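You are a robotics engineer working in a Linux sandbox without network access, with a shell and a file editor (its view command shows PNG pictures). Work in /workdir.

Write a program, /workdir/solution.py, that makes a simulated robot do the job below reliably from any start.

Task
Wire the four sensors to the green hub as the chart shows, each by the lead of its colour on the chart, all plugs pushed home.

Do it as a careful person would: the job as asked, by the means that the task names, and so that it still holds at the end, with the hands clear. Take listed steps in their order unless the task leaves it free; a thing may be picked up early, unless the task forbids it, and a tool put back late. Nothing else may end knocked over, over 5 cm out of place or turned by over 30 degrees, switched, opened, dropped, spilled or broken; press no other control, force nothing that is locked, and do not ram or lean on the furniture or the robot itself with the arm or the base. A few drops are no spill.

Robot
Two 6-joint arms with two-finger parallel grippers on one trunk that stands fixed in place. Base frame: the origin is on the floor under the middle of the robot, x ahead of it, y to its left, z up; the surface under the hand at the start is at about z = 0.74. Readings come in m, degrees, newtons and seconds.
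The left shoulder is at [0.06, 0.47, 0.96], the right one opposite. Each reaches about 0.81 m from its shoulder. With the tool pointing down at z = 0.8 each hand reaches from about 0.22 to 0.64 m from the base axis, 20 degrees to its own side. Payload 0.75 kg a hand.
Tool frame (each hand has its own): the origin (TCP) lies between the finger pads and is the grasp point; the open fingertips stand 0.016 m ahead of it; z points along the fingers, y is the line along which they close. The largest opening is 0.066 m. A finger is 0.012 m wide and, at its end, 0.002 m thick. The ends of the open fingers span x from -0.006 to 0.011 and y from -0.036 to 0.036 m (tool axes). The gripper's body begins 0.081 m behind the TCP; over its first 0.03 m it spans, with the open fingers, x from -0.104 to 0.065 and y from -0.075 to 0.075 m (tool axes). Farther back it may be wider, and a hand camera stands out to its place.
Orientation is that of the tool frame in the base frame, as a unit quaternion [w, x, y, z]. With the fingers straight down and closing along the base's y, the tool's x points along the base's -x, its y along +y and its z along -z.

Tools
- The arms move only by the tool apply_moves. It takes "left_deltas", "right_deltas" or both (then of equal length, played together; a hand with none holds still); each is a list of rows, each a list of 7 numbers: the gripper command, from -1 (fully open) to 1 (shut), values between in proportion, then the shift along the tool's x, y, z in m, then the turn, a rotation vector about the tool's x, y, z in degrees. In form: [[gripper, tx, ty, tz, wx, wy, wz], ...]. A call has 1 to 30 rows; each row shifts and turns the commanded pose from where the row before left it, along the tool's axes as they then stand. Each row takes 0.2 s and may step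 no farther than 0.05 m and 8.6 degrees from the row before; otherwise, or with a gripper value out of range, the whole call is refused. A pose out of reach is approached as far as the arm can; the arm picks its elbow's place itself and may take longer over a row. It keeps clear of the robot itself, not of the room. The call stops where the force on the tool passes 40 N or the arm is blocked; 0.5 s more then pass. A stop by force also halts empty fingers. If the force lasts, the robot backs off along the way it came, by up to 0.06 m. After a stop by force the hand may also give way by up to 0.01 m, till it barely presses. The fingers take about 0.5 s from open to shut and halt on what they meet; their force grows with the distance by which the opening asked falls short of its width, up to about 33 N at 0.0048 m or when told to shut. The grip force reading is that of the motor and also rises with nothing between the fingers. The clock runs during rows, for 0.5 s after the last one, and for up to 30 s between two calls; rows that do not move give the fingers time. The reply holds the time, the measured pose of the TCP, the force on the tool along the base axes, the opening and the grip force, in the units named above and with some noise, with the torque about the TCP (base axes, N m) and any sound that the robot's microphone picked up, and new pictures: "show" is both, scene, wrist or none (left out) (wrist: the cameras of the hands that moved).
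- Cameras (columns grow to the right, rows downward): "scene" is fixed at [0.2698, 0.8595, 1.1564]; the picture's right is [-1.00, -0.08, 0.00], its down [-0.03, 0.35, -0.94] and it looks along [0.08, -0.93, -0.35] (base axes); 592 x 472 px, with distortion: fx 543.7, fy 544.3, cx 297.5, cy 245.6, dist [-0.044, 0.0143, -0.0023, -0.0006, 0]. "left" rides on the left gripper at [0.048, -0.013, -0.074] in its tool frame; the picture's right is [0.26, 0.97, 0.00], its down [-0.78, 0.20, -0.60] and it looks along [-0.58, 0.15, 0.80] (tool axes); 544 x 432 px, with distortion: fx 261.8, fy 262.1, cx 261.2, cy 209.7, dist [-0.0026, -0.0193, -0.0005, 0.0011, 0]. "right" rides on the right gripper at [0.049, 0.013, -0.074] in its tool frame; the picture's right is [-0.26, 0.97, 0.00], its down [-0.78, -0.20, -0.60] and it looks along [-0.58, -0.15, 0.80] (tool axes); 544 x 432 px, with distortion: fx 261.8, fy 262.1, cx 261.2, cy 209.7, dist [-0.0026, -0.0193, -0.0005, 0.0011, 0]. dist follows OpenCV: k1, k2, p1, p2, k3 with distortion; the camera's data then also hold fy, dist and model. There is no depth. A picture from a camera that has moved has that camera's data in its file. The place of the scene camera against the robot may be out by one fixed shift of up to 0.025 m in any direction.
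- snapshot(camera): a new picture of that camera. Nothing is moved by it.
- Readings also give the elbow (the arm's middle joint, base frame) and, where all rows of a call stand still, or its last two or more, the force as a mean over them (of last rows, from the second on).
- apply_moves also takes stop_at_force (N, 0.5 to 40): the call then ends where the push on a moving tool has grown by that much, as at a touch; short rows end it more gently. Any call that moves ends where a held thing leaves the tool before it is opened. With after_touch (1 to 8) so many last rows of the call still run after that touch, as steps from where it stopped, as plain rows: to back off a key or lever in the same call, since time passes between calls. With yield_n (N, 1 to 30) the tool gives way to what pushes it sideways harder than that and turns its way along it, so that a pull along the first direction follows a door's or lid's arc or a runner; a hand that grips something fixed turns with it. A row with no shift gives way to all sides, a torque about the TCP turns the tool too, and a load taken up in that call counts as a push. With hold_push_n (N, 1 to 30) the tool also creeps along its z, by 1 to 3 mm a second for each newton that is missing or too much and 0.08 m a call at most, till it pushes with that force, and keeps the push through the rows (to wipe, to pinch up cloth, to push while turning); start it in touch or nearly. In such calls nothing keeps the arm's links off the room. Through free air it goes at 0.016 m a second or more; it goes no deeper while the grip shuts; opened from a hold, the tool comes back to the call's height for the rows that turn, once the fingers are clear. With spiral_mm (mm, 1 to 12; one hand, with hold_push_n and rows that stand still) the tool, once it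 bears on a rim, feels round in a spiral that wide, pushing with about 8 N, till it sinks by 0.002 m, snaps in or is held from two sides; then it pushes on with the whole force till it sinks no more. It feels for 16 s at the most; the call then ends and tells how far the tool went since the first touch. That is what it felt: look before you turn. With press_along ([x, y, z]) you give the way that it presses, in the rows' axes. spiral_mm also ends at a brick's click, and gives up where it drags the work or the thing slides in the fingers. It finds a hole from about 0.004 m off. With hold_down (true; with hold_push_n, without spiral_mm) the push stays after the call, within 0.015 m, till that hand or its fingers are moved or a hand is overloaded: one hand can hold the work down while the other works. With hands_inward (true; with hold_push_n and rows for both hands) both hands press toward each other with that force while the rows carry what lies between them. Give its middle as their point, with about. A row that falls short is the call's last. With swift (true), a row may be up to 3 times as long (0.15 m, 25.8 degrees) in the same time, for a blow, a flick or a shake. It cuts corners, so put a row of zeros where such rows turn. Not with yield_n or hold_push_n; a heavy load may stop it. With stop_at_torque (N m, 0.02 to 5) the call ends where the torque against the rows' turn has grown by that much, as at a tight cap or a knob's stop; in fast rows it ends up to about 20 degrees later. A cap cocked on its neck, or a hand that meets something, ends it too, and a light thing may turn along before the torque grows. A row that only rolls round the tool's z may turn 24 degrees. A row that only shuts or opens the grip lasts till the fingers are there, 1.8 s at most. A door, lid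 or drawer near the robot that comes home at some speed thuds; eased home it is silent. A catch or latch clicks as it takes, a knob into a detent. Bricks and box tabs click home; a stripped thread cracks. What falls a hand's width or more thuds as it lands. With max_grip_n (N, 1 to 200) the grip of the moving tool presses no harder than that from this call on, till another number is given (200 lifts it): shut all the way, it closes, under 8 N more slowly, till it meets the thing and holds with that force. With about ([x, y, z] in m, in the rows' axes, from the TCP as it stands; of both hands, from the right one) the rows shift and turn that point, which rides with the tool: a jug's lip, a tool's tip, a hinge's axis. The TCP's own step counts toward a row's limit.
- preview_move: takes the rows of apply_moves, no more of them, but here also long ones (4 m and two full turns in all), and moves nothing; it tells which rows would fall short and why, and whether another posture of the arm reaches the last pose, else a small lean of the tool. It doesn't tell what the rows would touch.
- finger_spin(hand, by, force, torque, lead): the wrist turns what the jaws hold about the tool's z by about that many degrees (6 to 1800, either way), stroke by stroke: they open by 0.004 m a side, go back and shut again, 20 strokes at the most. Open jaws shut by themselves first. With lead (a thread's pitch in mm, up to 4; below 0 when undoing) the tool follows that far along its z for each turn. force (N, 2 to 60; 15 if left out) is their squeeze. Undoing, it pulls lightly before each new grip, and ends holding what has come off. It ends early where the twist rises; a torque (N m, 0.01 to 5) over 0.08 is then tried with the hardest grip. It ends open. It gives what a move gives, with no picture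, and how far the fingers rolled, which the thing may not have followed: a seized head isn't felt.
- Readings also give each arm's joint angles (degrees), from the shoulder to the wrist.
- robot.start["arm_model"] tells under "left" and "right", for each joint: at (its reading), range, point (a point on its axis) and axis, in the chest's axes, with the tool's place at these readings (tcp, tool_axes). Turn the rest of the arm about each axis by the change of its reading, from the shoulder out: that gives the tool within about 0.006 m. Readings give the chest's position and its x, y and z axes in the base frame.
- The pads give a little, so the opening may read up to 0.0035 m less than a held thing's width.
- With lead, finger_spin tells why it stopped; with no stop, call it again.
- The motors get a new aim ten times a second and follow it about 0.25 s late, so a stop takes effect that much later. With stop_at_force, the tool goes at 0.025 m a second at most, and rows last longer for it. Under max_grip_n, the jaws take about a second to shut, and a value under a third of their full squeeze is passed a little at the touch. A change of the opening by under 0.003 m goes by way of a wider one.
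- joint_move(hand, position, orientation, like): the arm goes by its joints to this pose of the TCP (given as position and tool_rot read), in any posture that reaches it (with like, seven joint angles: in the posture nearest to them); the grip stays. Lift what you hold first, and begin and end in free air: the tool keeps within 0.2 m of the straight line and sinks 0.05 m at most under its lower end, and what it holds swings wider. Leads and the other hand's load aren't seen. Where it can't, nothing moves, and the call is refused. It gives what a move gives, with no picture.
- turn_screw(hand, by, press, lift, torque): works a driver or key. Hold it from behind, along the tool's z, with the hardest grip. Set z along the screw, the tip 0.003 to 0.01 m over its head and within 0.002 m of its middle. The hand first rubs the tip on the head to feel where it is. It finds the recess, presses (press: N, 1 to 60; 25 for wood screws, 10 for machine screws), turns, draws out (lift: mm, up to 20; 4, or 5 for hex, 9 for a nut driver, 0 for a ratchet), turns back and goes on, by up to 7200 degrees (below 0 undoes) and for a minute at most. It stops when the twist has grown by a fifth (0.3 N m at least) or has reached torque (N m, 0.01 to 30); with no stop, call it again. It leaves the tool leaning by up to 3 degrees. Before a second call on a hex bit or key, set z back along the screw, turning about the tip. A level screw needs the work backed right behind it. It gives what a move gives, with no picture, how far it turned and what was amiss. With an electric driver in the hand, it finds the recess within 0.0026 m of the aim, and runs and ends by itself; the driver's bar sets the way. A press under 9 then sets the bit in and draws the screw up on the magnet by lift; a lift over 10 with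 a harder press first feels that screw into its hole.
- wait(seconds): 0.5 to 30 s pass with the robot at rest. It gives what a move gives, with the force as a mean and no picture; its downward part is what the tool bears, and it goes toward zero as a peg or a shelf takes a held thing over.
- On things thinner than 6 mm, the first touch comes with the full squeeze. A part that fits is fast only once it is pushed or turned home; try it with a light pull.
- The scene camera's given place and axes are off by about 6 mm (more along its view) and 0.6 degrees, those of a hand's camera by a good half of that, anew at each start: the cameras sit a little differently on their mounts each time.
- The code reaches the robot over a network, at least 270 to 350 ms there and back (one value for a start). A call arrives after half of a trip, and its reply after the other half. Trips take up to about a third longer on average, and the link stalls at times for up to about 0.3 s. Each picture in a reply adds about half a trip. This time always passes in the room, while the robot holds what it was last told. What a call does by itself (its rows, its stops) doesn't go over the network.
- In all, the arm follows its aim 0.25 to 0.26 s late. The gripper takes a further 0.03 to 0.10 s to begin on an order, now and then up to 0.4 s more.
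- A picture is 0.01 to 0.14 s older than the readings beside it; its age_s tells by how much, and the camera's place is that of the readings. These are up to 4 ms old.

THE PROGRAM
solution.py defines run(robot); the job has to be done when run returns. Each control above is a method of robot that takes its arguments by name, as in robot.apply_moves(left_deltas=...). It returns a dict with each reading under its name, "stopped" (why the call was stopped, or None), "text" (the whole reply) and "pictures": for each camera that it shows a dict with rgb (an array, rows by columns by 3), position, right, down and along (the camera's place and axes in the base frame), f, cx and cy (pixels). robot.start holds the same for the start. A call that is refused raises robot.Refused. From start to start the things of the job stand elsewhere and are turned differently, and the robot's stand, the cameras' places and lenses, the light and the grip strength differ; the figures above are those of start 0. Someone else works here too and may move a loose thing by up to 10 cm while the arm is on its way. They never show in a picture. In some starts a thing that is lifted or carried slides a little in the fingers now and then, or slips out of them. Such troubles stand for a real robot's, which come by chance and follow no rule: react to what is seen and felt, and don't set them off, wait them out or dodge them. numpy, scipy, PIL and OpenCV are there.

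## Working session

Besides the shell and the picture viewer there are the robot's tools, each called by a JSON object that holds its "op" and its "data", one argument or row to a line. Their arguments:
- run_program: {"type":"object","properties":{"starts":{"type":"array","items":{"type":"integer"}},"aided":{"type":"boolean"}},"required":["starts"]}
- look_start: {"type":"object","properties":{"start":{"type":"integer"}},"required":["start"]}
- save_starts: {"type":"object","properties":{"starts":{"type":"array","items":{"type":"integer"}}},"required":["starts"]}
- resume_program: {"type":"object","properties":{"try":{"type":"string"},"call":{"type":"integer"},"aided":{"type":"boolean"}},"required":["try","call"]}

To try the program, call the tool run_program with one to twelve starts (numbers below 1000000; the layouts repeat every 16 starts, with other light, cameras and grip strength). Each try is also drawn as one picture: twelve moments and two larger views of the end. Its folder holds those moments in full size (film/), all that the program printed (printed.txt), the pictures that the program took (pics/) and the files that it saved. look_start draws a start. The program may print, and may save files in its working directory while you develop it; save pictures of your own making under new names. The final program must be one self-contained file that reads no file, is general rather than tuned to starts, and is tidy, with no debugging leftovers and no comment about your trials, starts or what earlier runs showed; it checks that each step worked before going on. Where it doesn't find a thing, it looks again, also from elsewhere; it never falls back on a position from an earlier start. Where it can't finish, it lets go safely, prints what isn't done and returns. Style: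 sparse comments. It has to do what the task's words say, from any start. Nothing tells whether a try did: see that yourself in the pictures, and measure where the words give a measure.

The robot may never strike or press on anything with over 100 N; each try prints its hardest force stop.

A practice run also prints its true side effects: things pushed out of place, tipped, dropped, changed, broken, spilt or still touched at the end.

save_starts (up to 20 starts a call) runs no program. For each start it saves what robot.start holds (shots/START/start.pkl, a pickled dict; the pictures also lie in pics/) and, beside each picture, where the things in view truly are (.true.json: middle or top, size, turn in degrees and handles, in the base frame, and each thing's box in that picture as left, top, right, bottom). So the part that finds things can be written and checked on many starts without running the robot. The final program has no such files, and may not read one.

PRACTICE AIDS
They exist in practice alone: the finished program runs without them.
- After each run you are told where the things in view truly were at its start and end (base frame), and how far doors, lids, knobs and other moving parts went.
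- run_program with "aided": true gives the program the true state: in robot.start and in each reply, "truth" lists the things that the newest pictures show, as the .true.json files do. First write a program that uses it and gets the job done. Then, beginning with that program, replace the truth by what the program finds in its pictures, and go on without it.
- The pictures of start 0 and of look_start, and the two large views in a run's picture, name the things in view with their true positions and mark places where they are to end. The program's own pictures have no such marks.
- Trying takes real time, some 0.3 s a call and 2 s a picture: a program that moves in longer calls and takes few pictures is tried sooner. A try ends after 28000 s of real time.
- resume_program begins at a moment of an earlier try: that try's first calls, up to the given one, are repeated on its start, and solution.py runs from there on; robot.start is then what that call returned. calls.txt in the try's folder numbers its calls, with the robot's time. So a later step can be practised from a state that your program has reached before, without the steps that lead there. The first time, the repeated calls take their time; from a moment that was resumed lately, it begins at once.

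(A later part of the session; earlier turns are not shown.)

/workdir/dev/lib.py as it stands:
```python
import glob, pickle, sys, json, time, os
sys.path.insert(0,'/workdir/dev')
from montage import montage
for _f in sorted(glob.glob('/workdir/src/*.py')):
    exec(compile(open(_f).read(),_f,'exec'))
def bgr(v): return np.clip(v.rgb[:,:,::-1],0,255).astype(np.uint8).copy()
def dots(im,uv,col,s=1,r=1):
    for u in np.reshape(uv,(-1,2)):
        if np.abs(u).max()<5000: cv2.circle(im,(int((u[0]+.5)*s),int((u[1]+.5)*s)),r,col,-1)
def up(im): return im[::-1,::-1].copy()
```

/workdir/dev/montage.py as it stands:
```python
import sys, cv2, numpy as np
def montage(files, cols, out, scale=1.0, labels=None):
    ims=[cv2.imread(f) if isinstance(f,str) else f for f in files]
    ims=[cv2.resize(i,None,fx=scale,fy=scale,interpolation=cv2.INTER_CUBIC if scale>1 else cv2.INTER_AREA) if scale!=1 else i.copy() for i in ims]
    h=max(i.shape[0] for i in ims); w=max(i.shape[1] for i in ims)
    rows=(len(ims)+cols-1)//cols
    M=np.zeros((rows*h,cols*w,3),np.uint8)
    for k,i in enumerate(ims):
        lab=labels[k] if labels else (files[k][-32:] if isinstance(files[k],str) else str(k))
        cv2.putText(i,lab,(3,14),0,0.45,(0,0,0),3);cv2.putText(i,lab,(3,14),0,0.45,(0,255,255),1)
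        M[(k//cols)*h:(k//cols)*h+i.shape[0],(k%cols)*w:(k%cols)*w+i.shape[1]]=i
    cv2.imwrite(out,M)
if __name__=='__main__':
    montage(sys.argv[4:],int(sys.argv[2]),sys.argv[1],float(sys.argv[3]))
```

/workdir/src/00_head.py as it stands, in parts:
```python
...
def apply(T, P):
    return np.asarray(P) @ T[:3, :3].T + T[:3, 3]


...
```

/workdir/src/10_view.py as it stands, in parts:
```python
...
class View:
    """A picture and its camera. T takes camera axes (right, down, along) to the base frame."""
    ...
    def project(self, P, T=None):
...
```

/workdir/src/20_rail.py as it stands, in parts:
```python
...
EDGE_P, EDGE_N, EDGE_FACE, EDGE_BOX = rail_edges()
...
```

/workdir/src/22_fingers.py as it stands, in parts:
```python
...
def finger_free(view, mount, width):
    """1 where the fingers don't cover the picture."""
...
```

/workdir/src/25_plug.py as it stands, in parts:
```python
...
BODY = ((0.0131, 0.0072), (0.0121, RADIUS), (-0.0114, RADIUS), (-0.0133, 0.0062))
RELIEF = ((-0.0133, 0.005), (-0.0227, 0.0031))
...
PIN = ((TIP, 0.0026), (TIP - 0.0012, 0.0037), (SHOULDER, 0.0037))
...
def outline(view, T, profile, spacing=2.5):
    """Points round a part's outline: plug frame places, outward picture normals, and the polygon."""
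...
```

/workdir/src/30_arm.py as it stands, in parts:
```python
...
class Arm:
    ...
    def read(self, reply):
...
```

View /workdir/runs/008_start0/film.png

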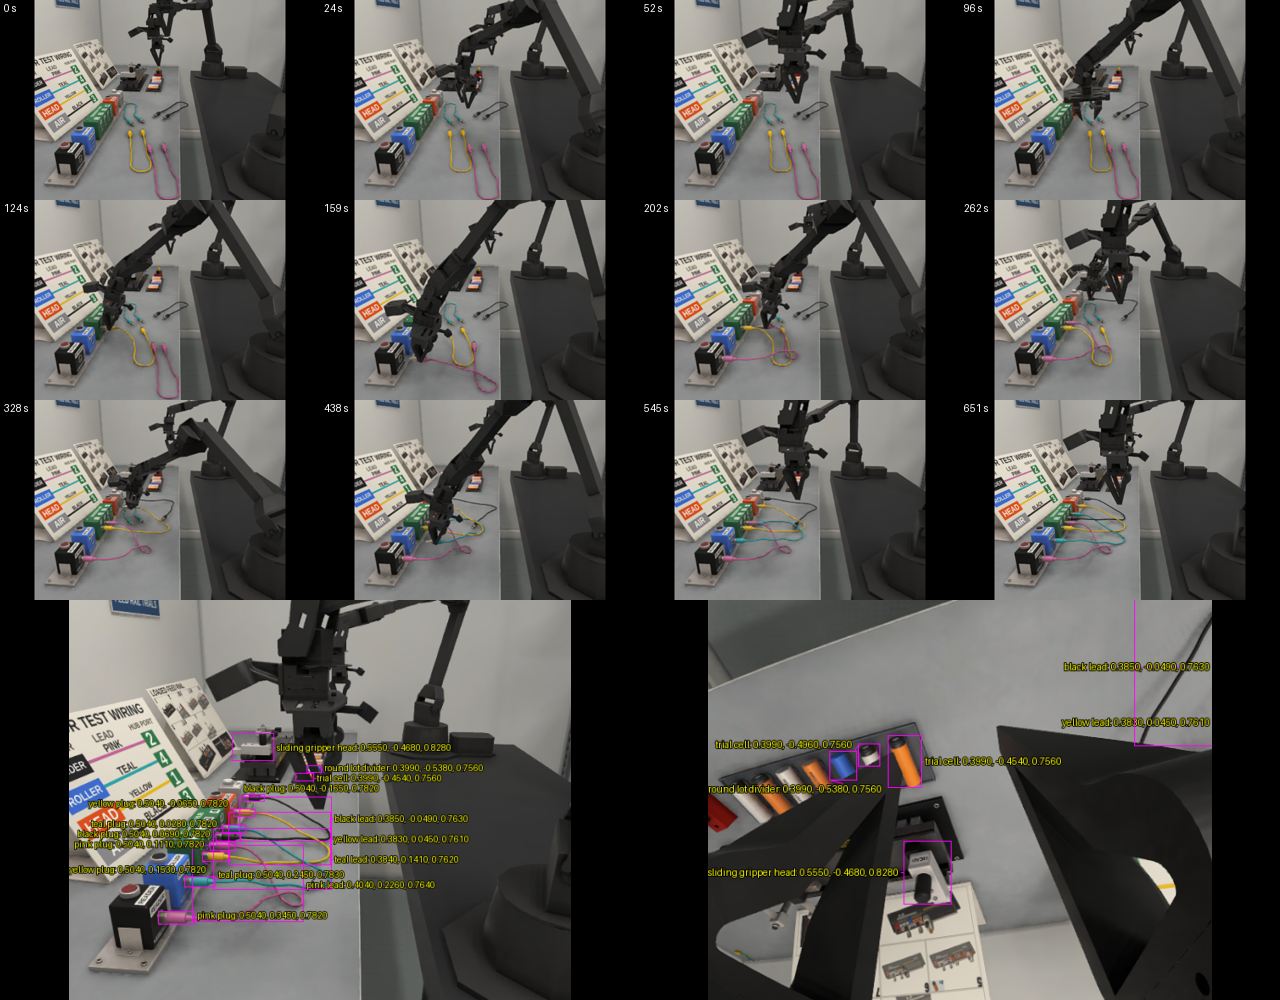

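```bash
cd /workdir && wc runs/008_start0/dbg.txt && sed -n 38,150p runs/008_start0/dbg.txt | cut -c1-210
```

```text
  518  8968 45794 runs/008_start0/dbg.txt
[ 19   66s]    go [-91.9  33.5  83.9] [-75.6  18.    0. ] err [ 2.1 -0.  -4.9] [ 0.2  0.5 -0.8] F [-8.9  7.1  1.5] w 40.1
[ 19   66s]    view 10 left edges 153 corr [0.4 0.1 0.3]
[ 19   66s]       plugs y* -92,35 h-76 t2.8; y* -139,23 h-76 t2.8; p -176,132 h-74 t1.7; p -223,120 h-76 t1.3; t -69,-73 h128 t3.0; t -107,-102 h128 t2.3; b -177,-166 h62 t2.2; b -219,-147 h63 t1.6
[ 20   68s]    go [-92.1  33.8  43.9] [-75.8  18.    0. ] err [ 0.2  0.8 -1.2] [0.1 0.  0. ] F [ 3.3 -2.   4.5] w 27.9
[ 20   68s]    view 11 left edges 92 corr [ 0.4 -0.2  0.2]
[ 20   68s]       plugs y* -92,34 h-76 t2.8; y* -139,23 h-76 t2.8
[ 21   69s]    go [-92.   33.6  30.9] [-75.8  18.    0. ] err [ 0.7 -0.2  2.4] [ 0.  -0.1 -0. ] F [-6.8  5.9  5.1] w 27.9
[ 22   70s]    go [-92.   33.6  18.9] [-75.8  18.    0. ] err [-2.   1.5 -1.2] [-0.2 -0.1  0.5] F [-2.5  2.3  8. ] w 27.9
[ 24   74s]    go [-92.   33.6  68.9] [-75.8  18.    0. ] err [ 0.8 -1.  -0.2] [-0.5  0.2  0.4] F [-0.6  0.4 -7.8] w 13.7
[ 24   74s]    view 12 left edges 135 corr [0.2 0.3 0.1]
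[ 24   74s]       held [ 0.8  0.9 10.9] pitch 17.3 tip [-82.1  -2.   15.5] h-75.8 el0.5
[ 24   74s]  insert
[ 25   80s]    go [-78.7  62.1  53.4] [-0.2 17.3  0. ] err [-3.5  2.8 -2.3] [-0.1  0.6  0.1] F [ 1.4 -1.3  6.2] w 13.7
[ 25   80s]    view 13 left edges 49 corr [-0.1  0.1  0.3]
[ 25   80s]       held [ 1.   1.  10.8] pitch 17.7 tip [-46.   65.7  -2.3] h-0.2 el-1.0
[ 26   84s]    go [-64.7  62.   53.3] [ 0.1 17.7  0. ] err [1.9 0.5 0.4] [-0.2  0.   0.8] F [-10.3   8.5   3.4] w 13.7
[ 26   84s]    view 14 left edges 86 corr [-0.1  0.1  0.3]
[ 26   84s]       held [ 0.9  1.  10.8] pitch 17.5 tip [-26.2  62.9   0.5] h-0.8 el0.1
[ 27   87s]    go [-52.7  62.   53.3] [ 0.1 17.5  0. ] err [-1.7 -1.4 -0.4] [ 0.6  0.4 -0.5] F [-12.5   9.7   1.7] w 13.7
[ 27   88s]    view 15 left edges 99 corr [ 0.1 -0.1  0.3]
[ 27   88s]       held [ 0.9  1.  10.8] pitch 17.2 tip [-17.8  61.7  -0.5] h0.3 el0.0
[ 28   90s]    go [-45.6  62.   53.3] [ 0.1 17.2 -0. ] err [ 1.3 -0.1  0.1] [-0.1 -0.5  0.1] F [-10.2   9.1   2.3] w 13.7
[ 28   90s]    view 16 left edges 92 corr [-0.1  0.1  0.4]
[ 28   90s]       held [ 0.9  1.  10.8] pitch 16.9 tip [-7.8 62.7  0.5] h-0.1 el0.7
[ 29   93s]    go [-40.1  62.   53.3] [ 0.1 16.9 -0. ] err [-0.7 -0.  -0.4] [ 0.3  0.6 -0.2] F [-11.5  10.1   2.6] w 13.7
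[ 29   93s]    view 17 left edges 71 corr [ 0.2 -0.1  0.3]
[ 29   93s]       held [ 0.9  1.  10.8] pitch 16.8 tip [-4.1 62.9 -0.7] h0.2 el-0.4
[ 29   93s]  push
[ 30   94s]    press 0.0 tip [-0.6 -0.2  0. ] F [-7.   4.9  3.7] w 13.7 way [-1.  1. -1.  1.  1. -1.]
[ 31   96s]    press 2.0 tip [2.7 0.1 0.5] F [-6.7  3.5  5.4] w 13.7 way [-1.  1. -1.  1.  1. -1.]
[ 32   97s]    press 5.0 tip [5.2 0.1 0.2] F [-17.8  10.    3.3] w 13.7 way [-1.  1. -1.  1.  1. -1.]
[ 33   98s]    press 9.0 tip [7.6 0.3 0.2] F [-25.8  12.    4.9] w 13.7 way [-1.  1. -1.  1.  1. -1.]
[ 34  100s]    !! snap None
[ 34  100s]    press 13.0 tip [11.5  0.4 -0. ] F [-26.4  11.4   3.2] w 13.7 way [-1.  1. -1.  1.  1. -1.]
[ 35  101s]    press 2.0 tip [11.3  0.2 -0. ] F [-11.6   8.4   1.8] w 13.7 way [-1.  1. -1.  1.  1. -1.]
[ 35  101s]  let_go
[ 37  102s]    go [-33.6  62.1  82.2] [-0.2 17.4 -0.8] err [-0.1  0.  -0.6] [-0.3 -0.2  0. ] F [12.6 -9.8 -6.3] w 23.6
[ 38  104s]    go [-73.7  62.1 101.6] [-0.2 17.7 -1.1] err [ 1.  -1.4 -2.3] [-0.4 -0.3  0. ] F [ 2.1 -2.2  2.1] w 49.8
[ 38  104s]    view 18 left edges 123 corr [ 0.1 -0.1  0. ]
[ 38  104s]       plugs y -139,23 h-76 t2.8; p -176,132 h-74 t1.7; p -223,120 h-76 t1.3; t -69,-73 h128 t3.0; t -107,-102 h128 t2.3; b -177,-166 h62 t2.2; b -219,-147 h63 t1.6
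[ 38  108s] PLAN ('left', 'pink', '[-222.5  120.4    6.9] h-76 el0', 'pitch', 18, 'roll', 0, 'along', 0, 'open', 0.028, 'y', 0.255, 'direct')
[ 38  108s]  pick
[ 39  113s]    go [-222.3  119.7   83.9] [-76.5  18.    0. ] err [-1.1  2.8  6.4] [-0.7 -0.4  0.1] F [ 3.2 -4.8 -8.1] w 39.7
[ 39  113s]    view 19 left edges False corr [-0.1 -0.2  0.1]
[ 39  113s]       plugs y -139,23 h-76 t2.8; y* -137,7 h-67 t1.7; p* -223,121 h-76 t1.8; p* -190,122 h-77 t1.8; p -176,132 h-74 t1.2; t -69,-73 h128 t3.0; t -107,-102 h128 t2.3; b* -177,-166 h62 t2.7; b -219,-1
[ 40  115s]    go [-222.5  120.1   43.9] [-76.2  18.    0. ] err [ 3.6 -0.8 -0.7] [-0.3  0.  -0.1] F [-3.4  3.7  5. ] w 27.5
[ 40  115s]    view 20 left edges False corr [-0.1 -0.2  0.1]
[ 40  115s]       plugs p* -223,121 h-76 t1.9; p -190,122 h-77 t1.8; p -176,132 h-74 t1.2
[ 41  116s]    go [-222.9  120.    30.9] [-76.3  18.    0. ] err [-2.7  2.5 -2.1] [ 0.3  0.5 -0. ] F [ 2.3 -0.7  5. ] w 27.5
[ 42  117s]    go [-222.9  120.    18.9] [-76.3  18.    0. ] err [ 0.4 -0.9 -0.1] [-0.  -0.2 -0. ] F [-4.8  5.8  7.2] w 27.5
[ 44  122s]    go [-222.9  120.    68.9] [-76.3  18.    0. ] err [ 2.2 -2.4  5.3] [-0.6 -0.6  0.3] F [ 2.9 -3.8 -8.9] w 13.5
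[ 44  122s]    view 21 left edges False corr [-0.1 -0.2  0.1]
[ 44  122s]       held [ 4.6  0.8 10.6] pitch 18.2 tip [-212.5   86.2   20.4] h-76.5 el0.3
[ 44  122s]  insert
[ 45  128s]    go [-75.2 254.2  54.2] [ 0.1 18.2  0. ] err [-5.7 -1.3 -7.1] [0.  1.4 0. ] F [-0.1 -0.7  6. ] w 13.5
[ 45  128s]    view 22 left edges 62 corr [ 0.  -0.   0.2]
[ 45  128s]       held [ 4.3  0.9 11. ] pitch 17.6 tip [-47.4 253.5  -7.9] h-0.3 el-0.8
[ 46  131s]    go [-61.5 254.1  54.5] [ 0.4 17.6 -0. ] err [ 1.1 -0.   0.9] [0.2 0.1 0.1] F [-4.8  0.9  4.4] w 13.5
[ 46  131s]    view 23 left edges 54 corr [-0.1 -0.2  0.4]
[ 46  131s]       held [ 4.3  0.9 11.1] pitch 17.4 tip [-27.3 254.7   0.9] h-0.1 el0.0
[ 47  134s]    go [-49.5 254.1  54.6] [ 0.3 17.4 -0. ] err [-0.2 -0.8 -0.5] [ 0.4  0.2 -0.4] F [-10.5   3.6   2.4] w 13.5
[ 47  134s]    view 24 left edges 54 corr [ 0.  -0.2  0.3]
[ 47  134s]       held [ 4.2  0.9 11.2] pitch 17.1 tip [-15.9 254.5  -0.6] h0.2 el0.1
[ 48  137s]    go [-42.6 254.1  54.6] [ 0.4 17.1 -0. ] err [-0.3 -0.5 -0.7] [ 0.1 -0.1  0.4] F [-9.6  2.7  2. ] w 13.5
[ 48  137s]    view 25 left edges 49 corr [ 0.5 -0.   0.1]
[ 48  137s]       held [ 4.2  0.9 11.2] pitch 16.7 tip [ -8.8 254.7  -0.4] h-0.2 el0.5
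[ 49  139s]    go [-37.  254.1  54.7] [ 0.4 16.7 -0. ] err [-0.6 -0.4 -0.5] [ 0.1  0.  -0.1] F [-10.4   2.9   1.5] w 13.5
[ 49  140s]    view 26 left edges 54 corr [0.6 0.  0.1]
[ 49  140s]       held [ 4.2  0.9 11.3] pitch 16.5 tip [ -4.2 254.7  -0.3] h0.2 el0.2
[ 49  140s]  push
[ 50  141s]    press 0.0 tip [-0.1 -0.5 -0.4] F [-11.5   2.5   2.1] w 13.5 way [-1.  1. -1.  1.  1. -1.]
[ 51  143s]    press 2.0 tip [3.9 0.1 0. ] F [-15.5   4.4   4.6] w 13.5 way [-1.  1. -1.  1.  1. -1.]
[ 52  144s]    press 5.0 tip [ 7.2  0.5 -0.2] F [-22.2   4.6   6.7] w 13.5 way [-1.  1. -1.  1.  1. -1.]
[ 53  145s]    !! snap None
[ 53  145s]    press 9.0 tip [11.2  0.4  0. ] F [-21.9   5.4   3.7] w 13.5 way [-1.  1. -1.  1.  1. -1.]
[ 54  147s]    press 2.0 tip [11.5  0.3 -0.1] F [-14.6   2.7   3.1] w 13.5 way [-1.  1. -1.  1.  1. -1.]
[ 54  147s]  let_go
[ 56  148s]    go [-28.8 254.   84.5] [ 0.8 16.4 -0. ] err [-0.  -0.3  3. ] [ 0.2 -0.2 -0.4] F [12.8 -3.8 -5.9] w 23.7
[ 57  150s]    go [-68.9 253.7 107.5] [ 1.1 16.6  0.3] err [ 0.3 -0.2  0.6] [-0.   0.1 -0.5] F [-10.7   3.4   1.6] w 50.0
[ 57  150s]    view 27 left edges 108 corr [-0.  -0.1  0.1]
[ 57  150s]       plugs y -139,23 h-76 t2.8; y -137,7 h-67 t1.7; p -190,122 h-77 t1.8; p -176,132 h-74 t1.2; t -69,-73 h128 t3.0; t -107,-102 h128 t2.3; b -177,-166 h62 t2.7; b -219,-147 h63 t1.6
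[ 57  154s] PLAN ('left', 'pink', '[-189.8  122.1    7.2] h-77 el0', 'pitch', 18, 'roll', 0, 'along', 0, 'open', 0.028, 'y', 0.021, 'direct')
[ 57  154s]  pick
[ 58  157s]    go [-189.6  121.4   83.9] [-76.7  18.    0. ] err [1.8 0.7 0.9] [-0.7  0.3  0. ] F [-7.7  6.3  0.9] w 39.8
[ 58  158s]    view 28 left edges 28 corr [-0.  -0.3 -0.2]
[ 58  158s]       plugs y -139,23 h-76 t2.3; y* -135,2 h-68 t1.7; p* -191,114 h-88 t1.8; t -69,-73 h128 t3.0; t -107,-102 h128 t2.3; b -177,-166 h62 t2.7; b -219,-147 h63 t1.6
[ 59  160s]    go [-190.6  113.1   43.9] [-88.1  18.    0. ] err [1.9 1.1 1.1] [-0.1  0.2 -0.3] F [-5.4  6.   5.5] w 27.7
[ 59  160s]    view 29 left edges False corr [-0.1 -0.2 -0.2]
[ 59  160s]       plugs p* -191,114 h-88 t1.9
[ 60  161s]    go [-190.9  113.2   30.9] [-88.2  18.    0. ] err [-3.8  2.2 -0.8] [ 0.4  0.2 -0.1] F [ 1.7 -0.5  5. ] w 19.6
[ 61  162s]    go [-190.9  113.2   18.9] [-88.2  18.    0. ] err [ 2.2 -1.3  0.6] [-0.3 -0.1 -0.2] F [-6.4  4.5  6.4] w 19.6
[ 63  167s]    go [-190.9  113.2   68.9] [-88.2  18.    0. ] err [ 5.1 -2.6  3.6] [-1.  -0.2  0.1] F [ 1.1 -1.4 -8.4] w 13.6
[ 63  167s]    view 30 left edges False corr [-0.  -0.3 -0.2]
[ 63  167s]       held [ 4.3  0.7 12.2] pitch 18.3 tip [-183.9   77.6   16.8] h-87.5 el-0.1
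[ 63  167s]  insert
[ 64  173s]    go [-76.1  20.3  55.6] [-0.5 18.3 -0. ] err [ -4.6   6.5 -11. ] [-1.   1.3  0.6] F [-2.6  4.8  4.2] w 13.6
[ 64  173s]    view 31 left edges 81 corr [ 0.2  0.2 -0.1]
[ 64  173s]       held [ 4.7  0.9 11.9] pitch 18.3 tip [-47.1  28.5 -11.3] h-0.6 el-1.3
[ 65  177s]    go [-61.6  20.1  55.5] [-0.  18.3 -0. ] err [ 0.8 -3.1  1.8] [ 0.2  0.6 -0.1] F [-10.8  11.3   1.4] w 13.6
[ 65  177s]    view 32 left edges 84 corr [-0.1  0.2  0.2]
[ 65  177s]       held [ 4.8  0.9 11.9] pitch 17.9 tip [-27.9  17.8   2.1] h-0.2 el-0.1
[ 66  180s]    go [-49.4  20.1  55.5] [ 0.1 17.9 -0. ] err [ 0.1 -0.  -0.6] [ 0.  -0.1 -0.3] F [-10.9  11.3   1.9] w 13.6
[ 66  180s]    view 33 left edges 50 corr [-0.3  0.   0.3]
[ 66  180s]       held [ 4.8  0.9 11.9] pitch 17.9 tip [-16.   20.7  -0.4] h0.2 el0.2
[ 67  182s]    go [-42.4  20.1  55.5] [ 0.2 17.9 -0. ] err [-0.6 -0.5  0.2] [-0.1 -0.   0.1] F [-12.1  12.2   2.3] w 13.6
[ 67  183s]    view 34 left edges 51 corr [ 0.2 -0.   0.3]
[ 67  183s]       held [ 4.8  0.9 12. ] pitch 17.7 tip [-9.1 20.5  0.3] h-0.1 el0.2
[ 68  185s]    go [-36.9  20.1  55.6] [ 0.3 17.7 -0. ] err [0.3 0.2 0.1] [-0.1 -0.2  0.2] F [-11.9  11.2   2.4] w 13.7
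[ 68  185s]    view 35 left edges 53 corr [0.4 0.3 0.3]
[ 68  185s]       held [ 4.8  0.9 12. ] pitch 17.7 tip [-3.3 21.4  0.1] h-0.1 el0.2
[ 68  185s]  push
[ 69  186s]    press 0.0 tip [ 0.2  0.6 -0.5] F [-13.2  12.9   2.4] w 13.7 way [-1.  1. -1.  1.  1. -1.]
[ 70  188s]    press 2.0 tip [ 3.5 -0.  -0.2] F [-16.   13.4   3.8] w 13.7 way [-1.  1. -1.  1.  1. -1.]
```

```bash
cd /workdir && grep -nE "PLAN|PRINT|!!|END| push|lay|recover|survey" runs/008_start0/dbg.txt | cut -c1-170
```

```text
1:[  0    1s]  survey
18:[  7   24s]  survey
35:[ 15   54s] PLAN ('left', 'yellow', '[-92.1  34.2   7.1] h-76 el-0', 'pitch', 18, 'roll', 0, 'along', 0, 'open', 0.028, 'y', 0.063, 'direct')
65:[ 29   93s]  push
70:[ 34  100s]    !! snap None
78:[ 38  108s] PLAN ('left', 'pink', '[-222.5  120.4    6.9] h-76 el0', 'pitch', 18, 'roll', 0, 'along', 0, 'open', 0.028, 'y', 0.255, 'direct')
107:[ 49  140s]  push
111:[ 53  145s]    !! snap None
119:[ 57  154s] PLAN ('left', 'pink', '[-189.8  122.1    7.2] h-77 el0', 'pitch', 18, 'roll', 0, 'along', 0, 'open', 0.028, 'y', 0.021, 'direct')
148:[ 68  185s]  push
152:[ 72  191s]    !! snap None
160:[ 76  200s] PLAN ('right', 'black', '[-177.3 -166.     7. ] h62 el-0', 'pitch', 18, 'roll', 0, 'along', 0, 'open', 0.028, 'y', -0.255, 'direct')
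190:[ 89  233s]  push
194:[ 93  237s]    !! snap None
202:[ 97  244s] PLAN ('left', 'yellow', '[-138.7   22.6    7. ] h-76 el-0', 'pitch', 18, 'roll', 0, 'along', 0, 'open', 0.028, 'y', -0.155, 'direct')
268:[122  314s]  push
273:[127  320s]    !! snap stopped in row 3 (left hand): the force on the tool passed its limit at 40 N (the readings are from after the stop); the commanded pose is now 
281:[131  328s] PLAN ('right', 'teal', '[-108.6 -100.9    7.2] h128 el0', 'pitch', 10, 'roll', 0, 'along', 0, 'open', 0.028, 'y', 0.155, 'relay')
295:[139  354s]  lay
303:[144  379s] PLAN ('left', 'teal', '[-172.   -53.4    7.1] h19 el-0', 'pitch', 18, 'roll', 0, 'along', 0, 'open', 0.028, 'y', 0.155, 'direct')
357:[165  450s]  push
362:[170  458s]    !! snap None
370:[174  465s] PLAN ('left', 'black', '[-210.5 -128.3    7.2] h74 el0', 'pitch', 2, 'roll', 0, 'along', 0, 'open', 0.028, 'y', -0.021, 'relay')
375:[175  471s] PRINT the black plug is no longer where it was seen
376:[175  471s]  recover
377:[175  472s] PLAN ('left', 'black', '[-180.8  -53.7    7.4] h78 el-0', 'pitch', 18, 'roll', 0, 'along', 0, 'open', 0.028, 'y', -0.021, 'direct')
385:[177  477s] PRINT the black plug is no longer where it was seen
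386:[177  477s]  recover
389:[179  480s] PLAN ('right', 'teal', '[-70.3 -70.7   7.1] h128 el0', 'pitch', 18, 'roll', 10, 'along', 0.008, 'open', 0.028, 'y', -0.063, 'direct')
395:[182  492s] PRINT the teal plug is no longer where it was seen
396:[182  492s]  recover
397:[182  493s] PLAN ('right', 'teal', '[-70.3 -70.7   7.1] h128 el0', 'pitch', 18, 'roll', 10, 'along', 0.008, 'open', 0.028, 'y', -0.063, 'direct')
402:[183  495s] PRINT the teal plug is no longer where it was seen
403:[183  495s]  recover
404:[183  497s] PLAN ('right', 'teal', '[-70.3 -70.7   7.1] h128 el0', 'pitch', 18, 'roll', 10, 'along', 0.008, 'open', 0.028, 'y', -0.063, 'direct')
409:[184  500s] PRINT the teal plug is no longer where it was seen
410:[184  500s]  recover
411:[184  501s] PLAN ('right', 'teal', '[-70.3 -70.7   7.1] h128 el0', 'pitch', 18, 'roll', 10, 'along', 0.008, 'open', 0.024, 'y', -0.063, 'direct')
416:[185  503s] PRINT the teal plug is no longer where it was seen
417:[185  503s]  recover
418:[185  505s] PLAN ('right', 'teal', '[-70.3 -70.7   7.1] h128 el0', 'pitch', 18, 'roll', 10, 'along', 0.008, 'open', 0.028, 'y', -0.063, 'direct')
423:[186  507s] PRINT the teal plug is no longer where it was seen
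424:[186  507s]  recover
425:[186  508s] PLAN ('right', 'teal', '[-70.3 -70.7   7.1] h128 el0', 'pitch', 18, 'roll', 10, 'along', 0.008, 'open', 0.028, 'y', -0.063, 'direct')
430:[187  511s] PRINT the teal plug is no longer where it was seen
431:[187  511s]  recover
432:[187  512s] PLAN ('left', 'teal', '[-36.9 -53.8   7.2] h37 el-0', 'pitch', 26, 'roll', 10, 'along', 0, 'open', 0.028, 'y', -0.063, 'direct')
462:[202  552s]  push
466:[206  557s]    !! snap None
474:[210  563s] PLAN ('left', 'black', '[-180.6  -52.8    7.2] h78 el-0', 'pitch', 10, 'roll', 0, 'along', 0.008, 'open', 0.028, 'y', -0.021, 'direct')
503:[221  595s]  push
508:[226  603s]    !! snap None
518:[233  616s] END
```

```bash
cd /workdir && sed -n '202,280p;303,356p' runs/008_start0/dbg.txt | grep -vE "plugs|view" | cut -c13-150; sed -n '370,440p' runs/008_start0/dbg.txt | grep -E "plugs|view" | cut -c13-200
```

```text
PLAN ('left', 'yellow', '[-138.7   22.6    7. ] h-76 el-0', 'pitch', 18, 'roll', 0, 'along', 0, 'open', 0.028, 'y', -0.155, 'direct')
 pick
   go [-217.1 -462.3  240.2] [-0.2 -0.  -0. ] err [-0.3 -2.4  5. ] [-0.7 -1.   0.3] F [10.2  4.5  1.4] w 49.7
   go [-138.5   21.9   83.9] [-75.9  18.    0. ] err [ 1.1 -0.8  1.9] [-0.6 -0.2 -0.4] F [-8.5  9.2  1. ] w 39.6
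   go [-134.7    1.    43.9] [-69.2  18.    0. ] err [-0.6  1.6  0.7] [-0.1  0.4  0.4] F [-8.9  7.6  4.3] w 27.7
   go [-134.7    1.    30.9] [-69.2  18.    0. ] err [-0.6 -1.2  0.3] [ 0.3 -0.1  0.1] F [-5.7  7.3  5.8] w 27.7
   go [-134.7    1.    18.9] [-69.2  18.    0. ] err [-1.   2.7 -1.4] [ 0.2  0.2 -0.3] F [0.4 0.3 8.2] w 27.6
   go [-134.7    1.    68.9] [-69.2  18.    0. ] err [2.9 1.6 0. ] [-0.6  0.  -0.2] F [-0.2  1.4 -8.1] w 13.7
      held [-0.2  0.9 10.7] pitch 17.9 tip [-117.8  -31.8   15.9] h-69.0 el0.0
 insert
   go [ -79.8 -151.4   52.2] [ 0.3 17.8 26. ] err [-2.2  3.7 -8.3] [-1.   0.9  0.4] F [-3.6  7.7  4.1] w 13.7
      held [-0.2  0.9 10.7] pitch 18.2 tip [ -45.2 -151.3   -8.4] h-0.8 el-0.9
   go [ -65.8 -151.4   52.2] [ 0.6 18.  26. ] err [ 1.3 -4.   3. ] [ 0.1 -0.3  0.5] F [-13.5  18.3   2.1] w 13.7
      held [-0.1  0.9 10.6] pitch 18.0 tip [ -27.1 -158.9    4.1] h-0.1 el0.6
   go [ -53.7 -151.4   52.2] [ 0.4 17.9 26. ] err [ 0.2 -1.   2.5] [ 0.5  0.1 -0.5] F [-7.2  8.8  3.8] w 13.7
      held [-0.2  0.9 10.7] pitch 18.5 tip [ -15.8 -156.     2.8] h0.2 el-0.8
   go [ -46.9 -151.4   52.1] [ 0.2 18.4 26. ] err [ 1.5 -0.1  0.1] [-0.  -0.2 -0. ] F [-14.1  17.1   3.7] w 13.7
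      held [-0.1  0.9 10.6] pitch 18.0 tip [  -7.8 -154.9    1.2] h0.3 el0.6
   go [ -41.1 -151.5   52.1] [ 0.2 17.9 26. ] err [-0.2 -1.6  2.8] [ 0.  -0.1 -0.3] F [-16.1  18.6   2.8] w 13.7
      held [ 0.   1.  10.5] pitch 17.6 tip [  -4.1 -156.2    3.1] h0.5 el0.1
   go [ -63.5 -151.5   52.1] [ 0.1 17.5 26. ] err [ 2.6 -0.4 -1. ] [ 0.1 -0.1 -0.2] F [ 16.5 -20.2  -5.9] w 13.7
      held [ 0.1  0.9 10.4] pitch 18.5 tip [ -24.  -155.8   -1. ] h-0.1 el-0.8
   go [ -53.5 -151.5   52. ] [ 0.  18.5 26. ] err [ 0.3 -2.3  2.4] [ 0.3 -0.2  0.3] F [-3.5  3.3  2.6] w 13.7
      held [-0.   1.  10.4] pitch 18.9 tip [ -15.7 -157.8    2.9] h-0.4 el-0.1
   go [ -46.7 -151.5   52. ] [-0.1 19.  26. ] err [ 2.4 -0.   3.5] [0.4 0.1 0.5] F [-13.2  15.9   2.7] w 13.7
      held [ 0.1  0.9 10.3] pitch 18.6 tip [  -6.8 -155.1    4.2] h-0.3 el0.4
   go [ -41.  -151.5   51.9] [-0.2 18.7 26. ] err [-1.8 -2.   1.4] [ 0.1  0.1 -1. ] F [-15.6  19.5   2.8] w 13.7
      held [ 0.1  0.9 10.2] pitch 18.3 tip [  -5.3 -156.3    1.6] h0.9 el-0.3
   go [ -63.4 -151.5   51.9] [-0.1 18.4 26. ] err [ 1.1  1.6 -2.9] [-0.2 -0.1  0.4] F [ 14.8 -19.7  -6.5] w 13.7
      held [ 0.1  0.8 10.3] pitch 18.7 tip [ -24.8 -153.6   -2.9] h-0.4 el-0.0
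   go [ -53.5 -151.4   51.9] [-0.1 18.7 26. ] err [-1.5 -2.7  3.5] [0.2 0.1 0.3] F [-14.1  17.5   3.3] w 13.7
      held [ 0.1  0.9 10.3] pitch 19.1 tip [ -17.3 -158.1    4. ] h-0.4 el-0.3
   go [ -46.6 -151.5   51.9] [-0.2 19.2 26. ] err [2.7 0.4 2.2] [-0.1 -0.5  0.4] F [-15.   18.6   2.7] w 13.7
      held [ 0.2  0.8 10.2] pitch 18.7 tip [  -6.9 -154.3    3.3] h0.0 el0.8
   go [ -40.9 -151.5   51.8] [-0.2 18.8 26. ] err [-1.7 -2.1  1.1] [ 0.1 -0.  -0.4] F [-14.5  18.3   3.2] w 13.7
      held [ 0.2  0.9 10.3] pitch 18.4 tip [  -5.2 -156.9    1.6] h0.3 el0.2
   go [ -63.4 -151.5   51.9] [-0.3 18.5 26. ] err [ 2.2  2.  -1.4] [-0.3 -0.1 -0.4] F [ 16.3 -20.3  -6.8] w 13.7
      held [ 0.2  0.8 10.3] pitch 18.7 tip [ -24.2 -153.    -1.5] h0.4 el-0.5
   go [ -53.4 -151.4   51.9] [-0.3 18.8 26. ] err [-0.4 -2.   2.1] [ 0.6  0.3 -0. ] F [-14.2  17.9   3.4] w 13.7
      held [ 0.   0.8 10.4] pitch 19.2 tip [ -16.6 -157.2    2.4] h-0.4 el-0.8
   go [ -46.7 -151.4   51.9] [-0.4 19.4 26. ] err [1.7 1.  1.8] [-0.1 -0.4  0.1] F [-8.8 11.4  3.4] w 13.7
      held [ 0.1  0.8 10.3] pitch 19.0 tip [  -7.7 -153.8    2.6] h0.2 el0.5
   go [ -41.  -151.4   51.8] [-0.4 19.1 26. ] err [-0.8 -1.2 -0.7] [ 0.1 -0.   0.4] F [-13.8  17.    2.5] w 13.7
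      held [ 0.1  0.8 10.3] pitch 18.5 tip [  -5.2 -156.3    0.2] h0.1 el0.7
 push
   press 0.0 tip [-1.4 -0.6  1. ] F [-16.2  19.    2.9] w 13.7 way [-1.  1. -1.  1.  1. -1.]
   press 2.0 tip [ 1.9  0.4 -0.2] F [-19.2  21.1   2.8] w 13.7 way [-1.  1. -1.  1.  1. -1.]
   press 5.0 tip [4.1 0.1 0.1] F [-17.4  14.3   2.9] w 13.7 way [-1.  1. -1.  1.  1. -1.]
   press 9.0 tip [7.8 0.4 0. ] F [-26.9  20.4   3.4] w 13.7 way [-1.  1. -1.  1.  1. -1.]
   !! snap stopped in row 3 (left hand): the force on the tool passed its limit at 40 N (the readings are from after the stop); the comman
   press 13.0 tip [10.6 -0.3 -0.3] F [ 7.1 -7.3  1.5] w 13.7 way [-1.  1. -1.  1.  1. -1.]
   press 2.0 tip [10.6 -0.6 -1.1] F [  9.  -14.4   1.6] w 13.7 way [-1.  1. -1.  1.  1. -1.]
 let_go
   go [ -34.  -137.7   75.4] [-0.3 18.6 26.1] err [-1.  -0.7  6.8] [ 0.8 -0.4 -0.2] F [ 16.1 -19.4  -5.5] w 23.6
   go [ -75.  -138.4  102.2] [-0.4 19.  26.9] err [-0.2 -3.1 11.3] [ 1.4 -1.2 -0. ] F [ 10.7 -14.2  -6.6] w 49.8
PLAN ('left', 'teal', '[-172.   -53.4    7.1] h19 el-0', 'pitch', 18, 'roll', 0, 'along', 0, 'open', 0.028, 'y', 0.155, 'direct')
 pick
   go [-217.2 -462.3  240.5] [-0.2 -0.  -0. ] err [ 0.6 -1.   5.5] [-1.1 -0.5 -0.1] F [10.4  4.8  0.6] w 49.4
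   go [-171.3  -53.1   83.9] [19.2 18.  -0. ] err [-0.2  4.2 -2.1] [-0.5  0.1  0.3] F [-6.3 14.3  2.2] w 40.1
   go [-171.7  -53.    43.9] [19.1 18.  -0. ] err [-1.5  2.3 -1.1] [-0.3 -0.2 -0. ] F [-0.1  2.3  5.5] w 27.7
   go [-171.9  -53.1   30.9] [19.1 18.  -0. ] err [ 2.2 -0.3  0.7] [-0.1 -0.  -0. ] F [-5.9  8.9  4.1] w 27.7
   go [-171.9  -53.1   18.9] [19.1 18.  -0. ] err [ 0.3  1.8 -0.9] [-0.  -0.1  0.1] F [ 2.5 -2.   3.8] w 27.7
   go [-171.9  -53.1   68.9] [19.1 18.  -0. ] err [-1.5 -1.1 -0.1] [0.  0.5 0.2] F [-0.2  1.  -8. ] w 13.6
      held [ 4.5  0.9 10.8] pitch 16.7 tip [-142.1  -42.1   15.1] h19.4 el0.8
 insert
   go [-75.1 154.1  54.3] [-0.5 16.7  0. ] err [-0.3  1.7 -1.6] [ 0.5  0.2 -0.3] F [ 2.8 -1.6  4.8] w 13.6
      held [ 4.3  1.  11. ] pitch 15.6 tip [-42.6 156.1  -0.7] h0.2 el0.9
   go [-61.1 154.   54.5] [-0.4 15.6  0. ] err [-1.1 -4.  -0.3] [ 0.2  0.  -0.1] F [-10.9   6.6   2.1] w 13.6
      held [ 4.3  1.  11.1] pitch 15.4 tip [-29.1 150.7  -0.1] h-0.1 el0.1
   go [-49.1 154.   54.5] [-0.3 15.4  0. ] err [-1.6  0.6 -0.7] [0.2 0.  0. ] F [-10.9   5.    2.3] w 13.6
      held [ 4.3  1.1 11.1] pitch 15.2 tip [-17.4 155.4  -0.7] h0.0 el0.1
   go [-42.1 153.9  54.5] [-0.3 15.2  0. ] err [ 2.5 -0.5 -0.3] [ 0.3 -0.2  0.1] F [-11.6   6.5   2.4] w 13.6
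      held [ 4.3  1.1 11.1] pitch 15.0 tip [ -6.6 154.1  -0. ] h-0.0 el0.4
   go [-36.6 153.9  54.5] [-0.4 15.   0. ] err [-0.1 -1.2  0.7] [ 0.3 -0.4  0. ] F [-11.7   6.    2. ] w 13.6
      held [ 4.3  1.1 11.1] pitch 15.1 tip [ -4.1 153.6   0.9] h-0.1 el0.3
   go [-59.1 153.9  54.5] [-0.3 15.1  0. ] err [ 1.2 -0.6  3.2] [-0.1 -0.7 -0.1] F [12.4 -7.7 -5.5] w 13.6
      held [ 4.2  1.1 11.2] pitch 15.2 tip [-24.5 154.6   3.2] h-0.0 el0.5
   go [-49.1 153.9  54.6] [-0.2 15.2  0. ] err [-0.1 -0.8 -1.7] [ 0.7  0.6 -0. ] F [-11.2   6.7   1.8] w 13.6
      held [ 4.2  1.1 11.2] pitch 15.0 tip [-16.  154.1  -1.6] h-0.1 el-0.3
   go [-42.1 153.9  54.6] [-0.2 15.   0. ] err [1.8 1.  0.1] [-0.2 -0.2 -0.1] F [-11.5   6.6   3. ] w 13.6
      held [ 4.2  1.1 11.2] pitch 15.1 tip [ -7.1 156.    0.2] h0.1 el0.1
   go [-36.6 153.9  54.6] [-0.2 15.1  0. ] err [-1.2 -2.7 -0.4] [ 0.4 -0.  -0.2] F [-11.7   6.6   2.6] w 13.6
      held [ 4.2  1.1 11.2] pitch 15.1 tip [ -4.6 152.2  -0.3] h-0.1 el0.1
   go [-59.1 153.9  54.6] [ 0.  15.1  0. ] err [ 1.  -1.2  2.1] [ 0.2 -0.4  0.2] F [12.  -6.9 -5.9] w 13.6
      held [ 4.2  1.1 11.2] pitch 15.1 tip [-25.3 153.5   2. ] h-0.1 el0.3
   go [-49.1 153.9  54.7] [-0.  15.1  0. ] err [-0.3  0.5 -1.4] [0.  0.5 0.3] F [-11.1   6.3   1.2] w 13.6
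      held [ 4.2  1.1 11.2] pitch 15.2 tip [-16.3 155.2  -1.4] h-0.4 el-0.5
   go [-42.1 153.9  54.6] [ 0.1 15.2  0. ] err [-0.   0.9 -0.8] [-0.   0.1 -0.2] F [-9.1  5.4  2. ] w 13.6
      held [ 4.2  1.1 11.2] pitch 15.0 tip [ -8.7 156.   -0.3] h0.2 el0.2
   go [-36.7 153.9  54.6] [ 0.1 15.   0. ] err [-1.2 -1.5 -0.7] [ 0.1  0.  -0.2] F [-12.3   6.2   1.9] w 13.6
      held [ 4.1  1.1 11.2] pitch 15.0 tip [ -4.7 153.5  -0.5] h0.0 el0.1
   view 88 left edges False corr [ 0.1 -0.3 -0.5]
      plugs t -70,-71 h128 t3.5; t -79,-55 h56 t1.8; b* -181,-54 h78 t1.5; b -210,-128 h74 t1.1
   view 89 left edges False corr [ 0.  -0.3 -0.4]
      plugs t -70,-71 h128 t3.5; t -79,-55 h56 t1.3; b* -181,-53 h78 t1.7
   view 90 left edges False corr [ 0.1 -0.2 -0.4]
      plugs b -181,-53 h78 t1.2
   view 91 right edges 144 corr [0.1 0.6 0.3]
      plugs t -70,-71 h128 t3.5; t* -37,-54 h37 t1.8; b -181,-53 h78 t0.8
   view 92 right edges 118 corr [-0.2 -0.4  0.2]
      plugs t -70,-71 h128 t3.1; t* -37,-54 h36 t1.9; b -181,-53 h78 t0.8
   view 93 right edges 144 corr [-0.3 -0.5  0. ]
      plugs t -70,-71 h128 t2.7; t* -37,-54 h37 t1.9; b -181,-53 h78 t0.8
   view 94 right edges 137 corr [-0.3 -0.2  0. ]
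      plugs t -70,-71 h128 t2.3; t* -37,-54 h37 t1.9; b -181,-53 h78 t0.8
   view 95 right edges 142 corr [-0.3 -0.1 -0.3]
      plugs t -70,-71 h128 t1.9; t* -37,-54 h37 t1.9; b -181,-53 h78 t0.8
   view 96 right edges 149 corr [-0.1 -0.4  0. ]
      plugs t* -37,-54 h37 t1.9; t -70,-71 h128 t1.5; b -181,-53 h78 t0.8
   view 97 left edges 185 corr [ 0.1 -0.   0.2]
      plugs t* -37,-54 h36 t1.9; t -70,-71 h128 t1.1; b -181,-53 h78 t0.8
   view 98 left edges 95 corr [-0.1 -0.1  0.1]
      plugs t* -37,-54 h36 t1.9
```

```bash
cd /workdir && cat > dev/show.py <<'EOF'
"""show.py RUN view numbers... : montage of logged views"""
exec(open('/workdir/dev/lib.py').read())
def load(run):
    d=glob.glob(f'/workdir/runs/{run}*')[0]
    return pickle.load(open(d+'/views.pkl','rb'))
def mkview(r):
    pic=dict(r['pic']); pic['rgb']=cv2.imdecode(pic['rgb'],1)
    v=View(pic); v.T=r['T']; v.clear=finger_free(v,r['lens'],r['width']); return v
if __name__=='__main__':
    V,C=load(sys.argv[1]); ims=[]; nos=[int(a) for a in sys.argv[2:]]
    for k in nos:
        r=V[k]; v=mkview(r); im=cv2.imdecode(r['pic']['rgb'],1)[:,:,::-1].copy()
        if r['edges'] is not None: dots(im,v.project(EDGE_P[r['edges']]),(0,0,255),r=0)
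        if 'fit' in r:
            for part in (BODY,RELIEF,PIN): dots(im,v.project(apply(r['fit'][1],outline(v,r['fit'][1],part)[0])),(0,255,0),r=0)
        ims.append(im)
    montage(ims,min(3,len(ims)),'/workdir/out/a.png',1.0,[str(k) for k in nos])
EOF
grep -E "view" runs/008_start0/dbg.txt | awk '$1=="[175" || $1=="[176" || $1=="[177" || $1=="[181" || $1=="[182" || $1=="[183" || $1=="[187"' 
```

```text
[175  471s]    view 88 left edges False corr [ 0.1 -0.3 -0.5]
[176  474s]    view 89 left edges False corr [ 0.  -0.3 -0.4]
[177  476s]    view 90 left edges False corr [ 0.1 -0.2 -0.4]
[182  492s]    view 91 right edges 144 corr [0.1 0.6 0.3]
[183  495s]    view 92 right edges 118 corr [-0.2 -0.4  0.2]
[187  511s]    view 96 right edges 149 corr [-0.1 -0.4  0. ]
```

```bash
cd /workdir && python3 dev/show.py 008 88 89 90 91 97 98; grep -E "view (99|10[0-9]|11[0-9])" runs/008_start0/dbg.txt | cut -c1-60 | head -0
```

```text
(no output)
```

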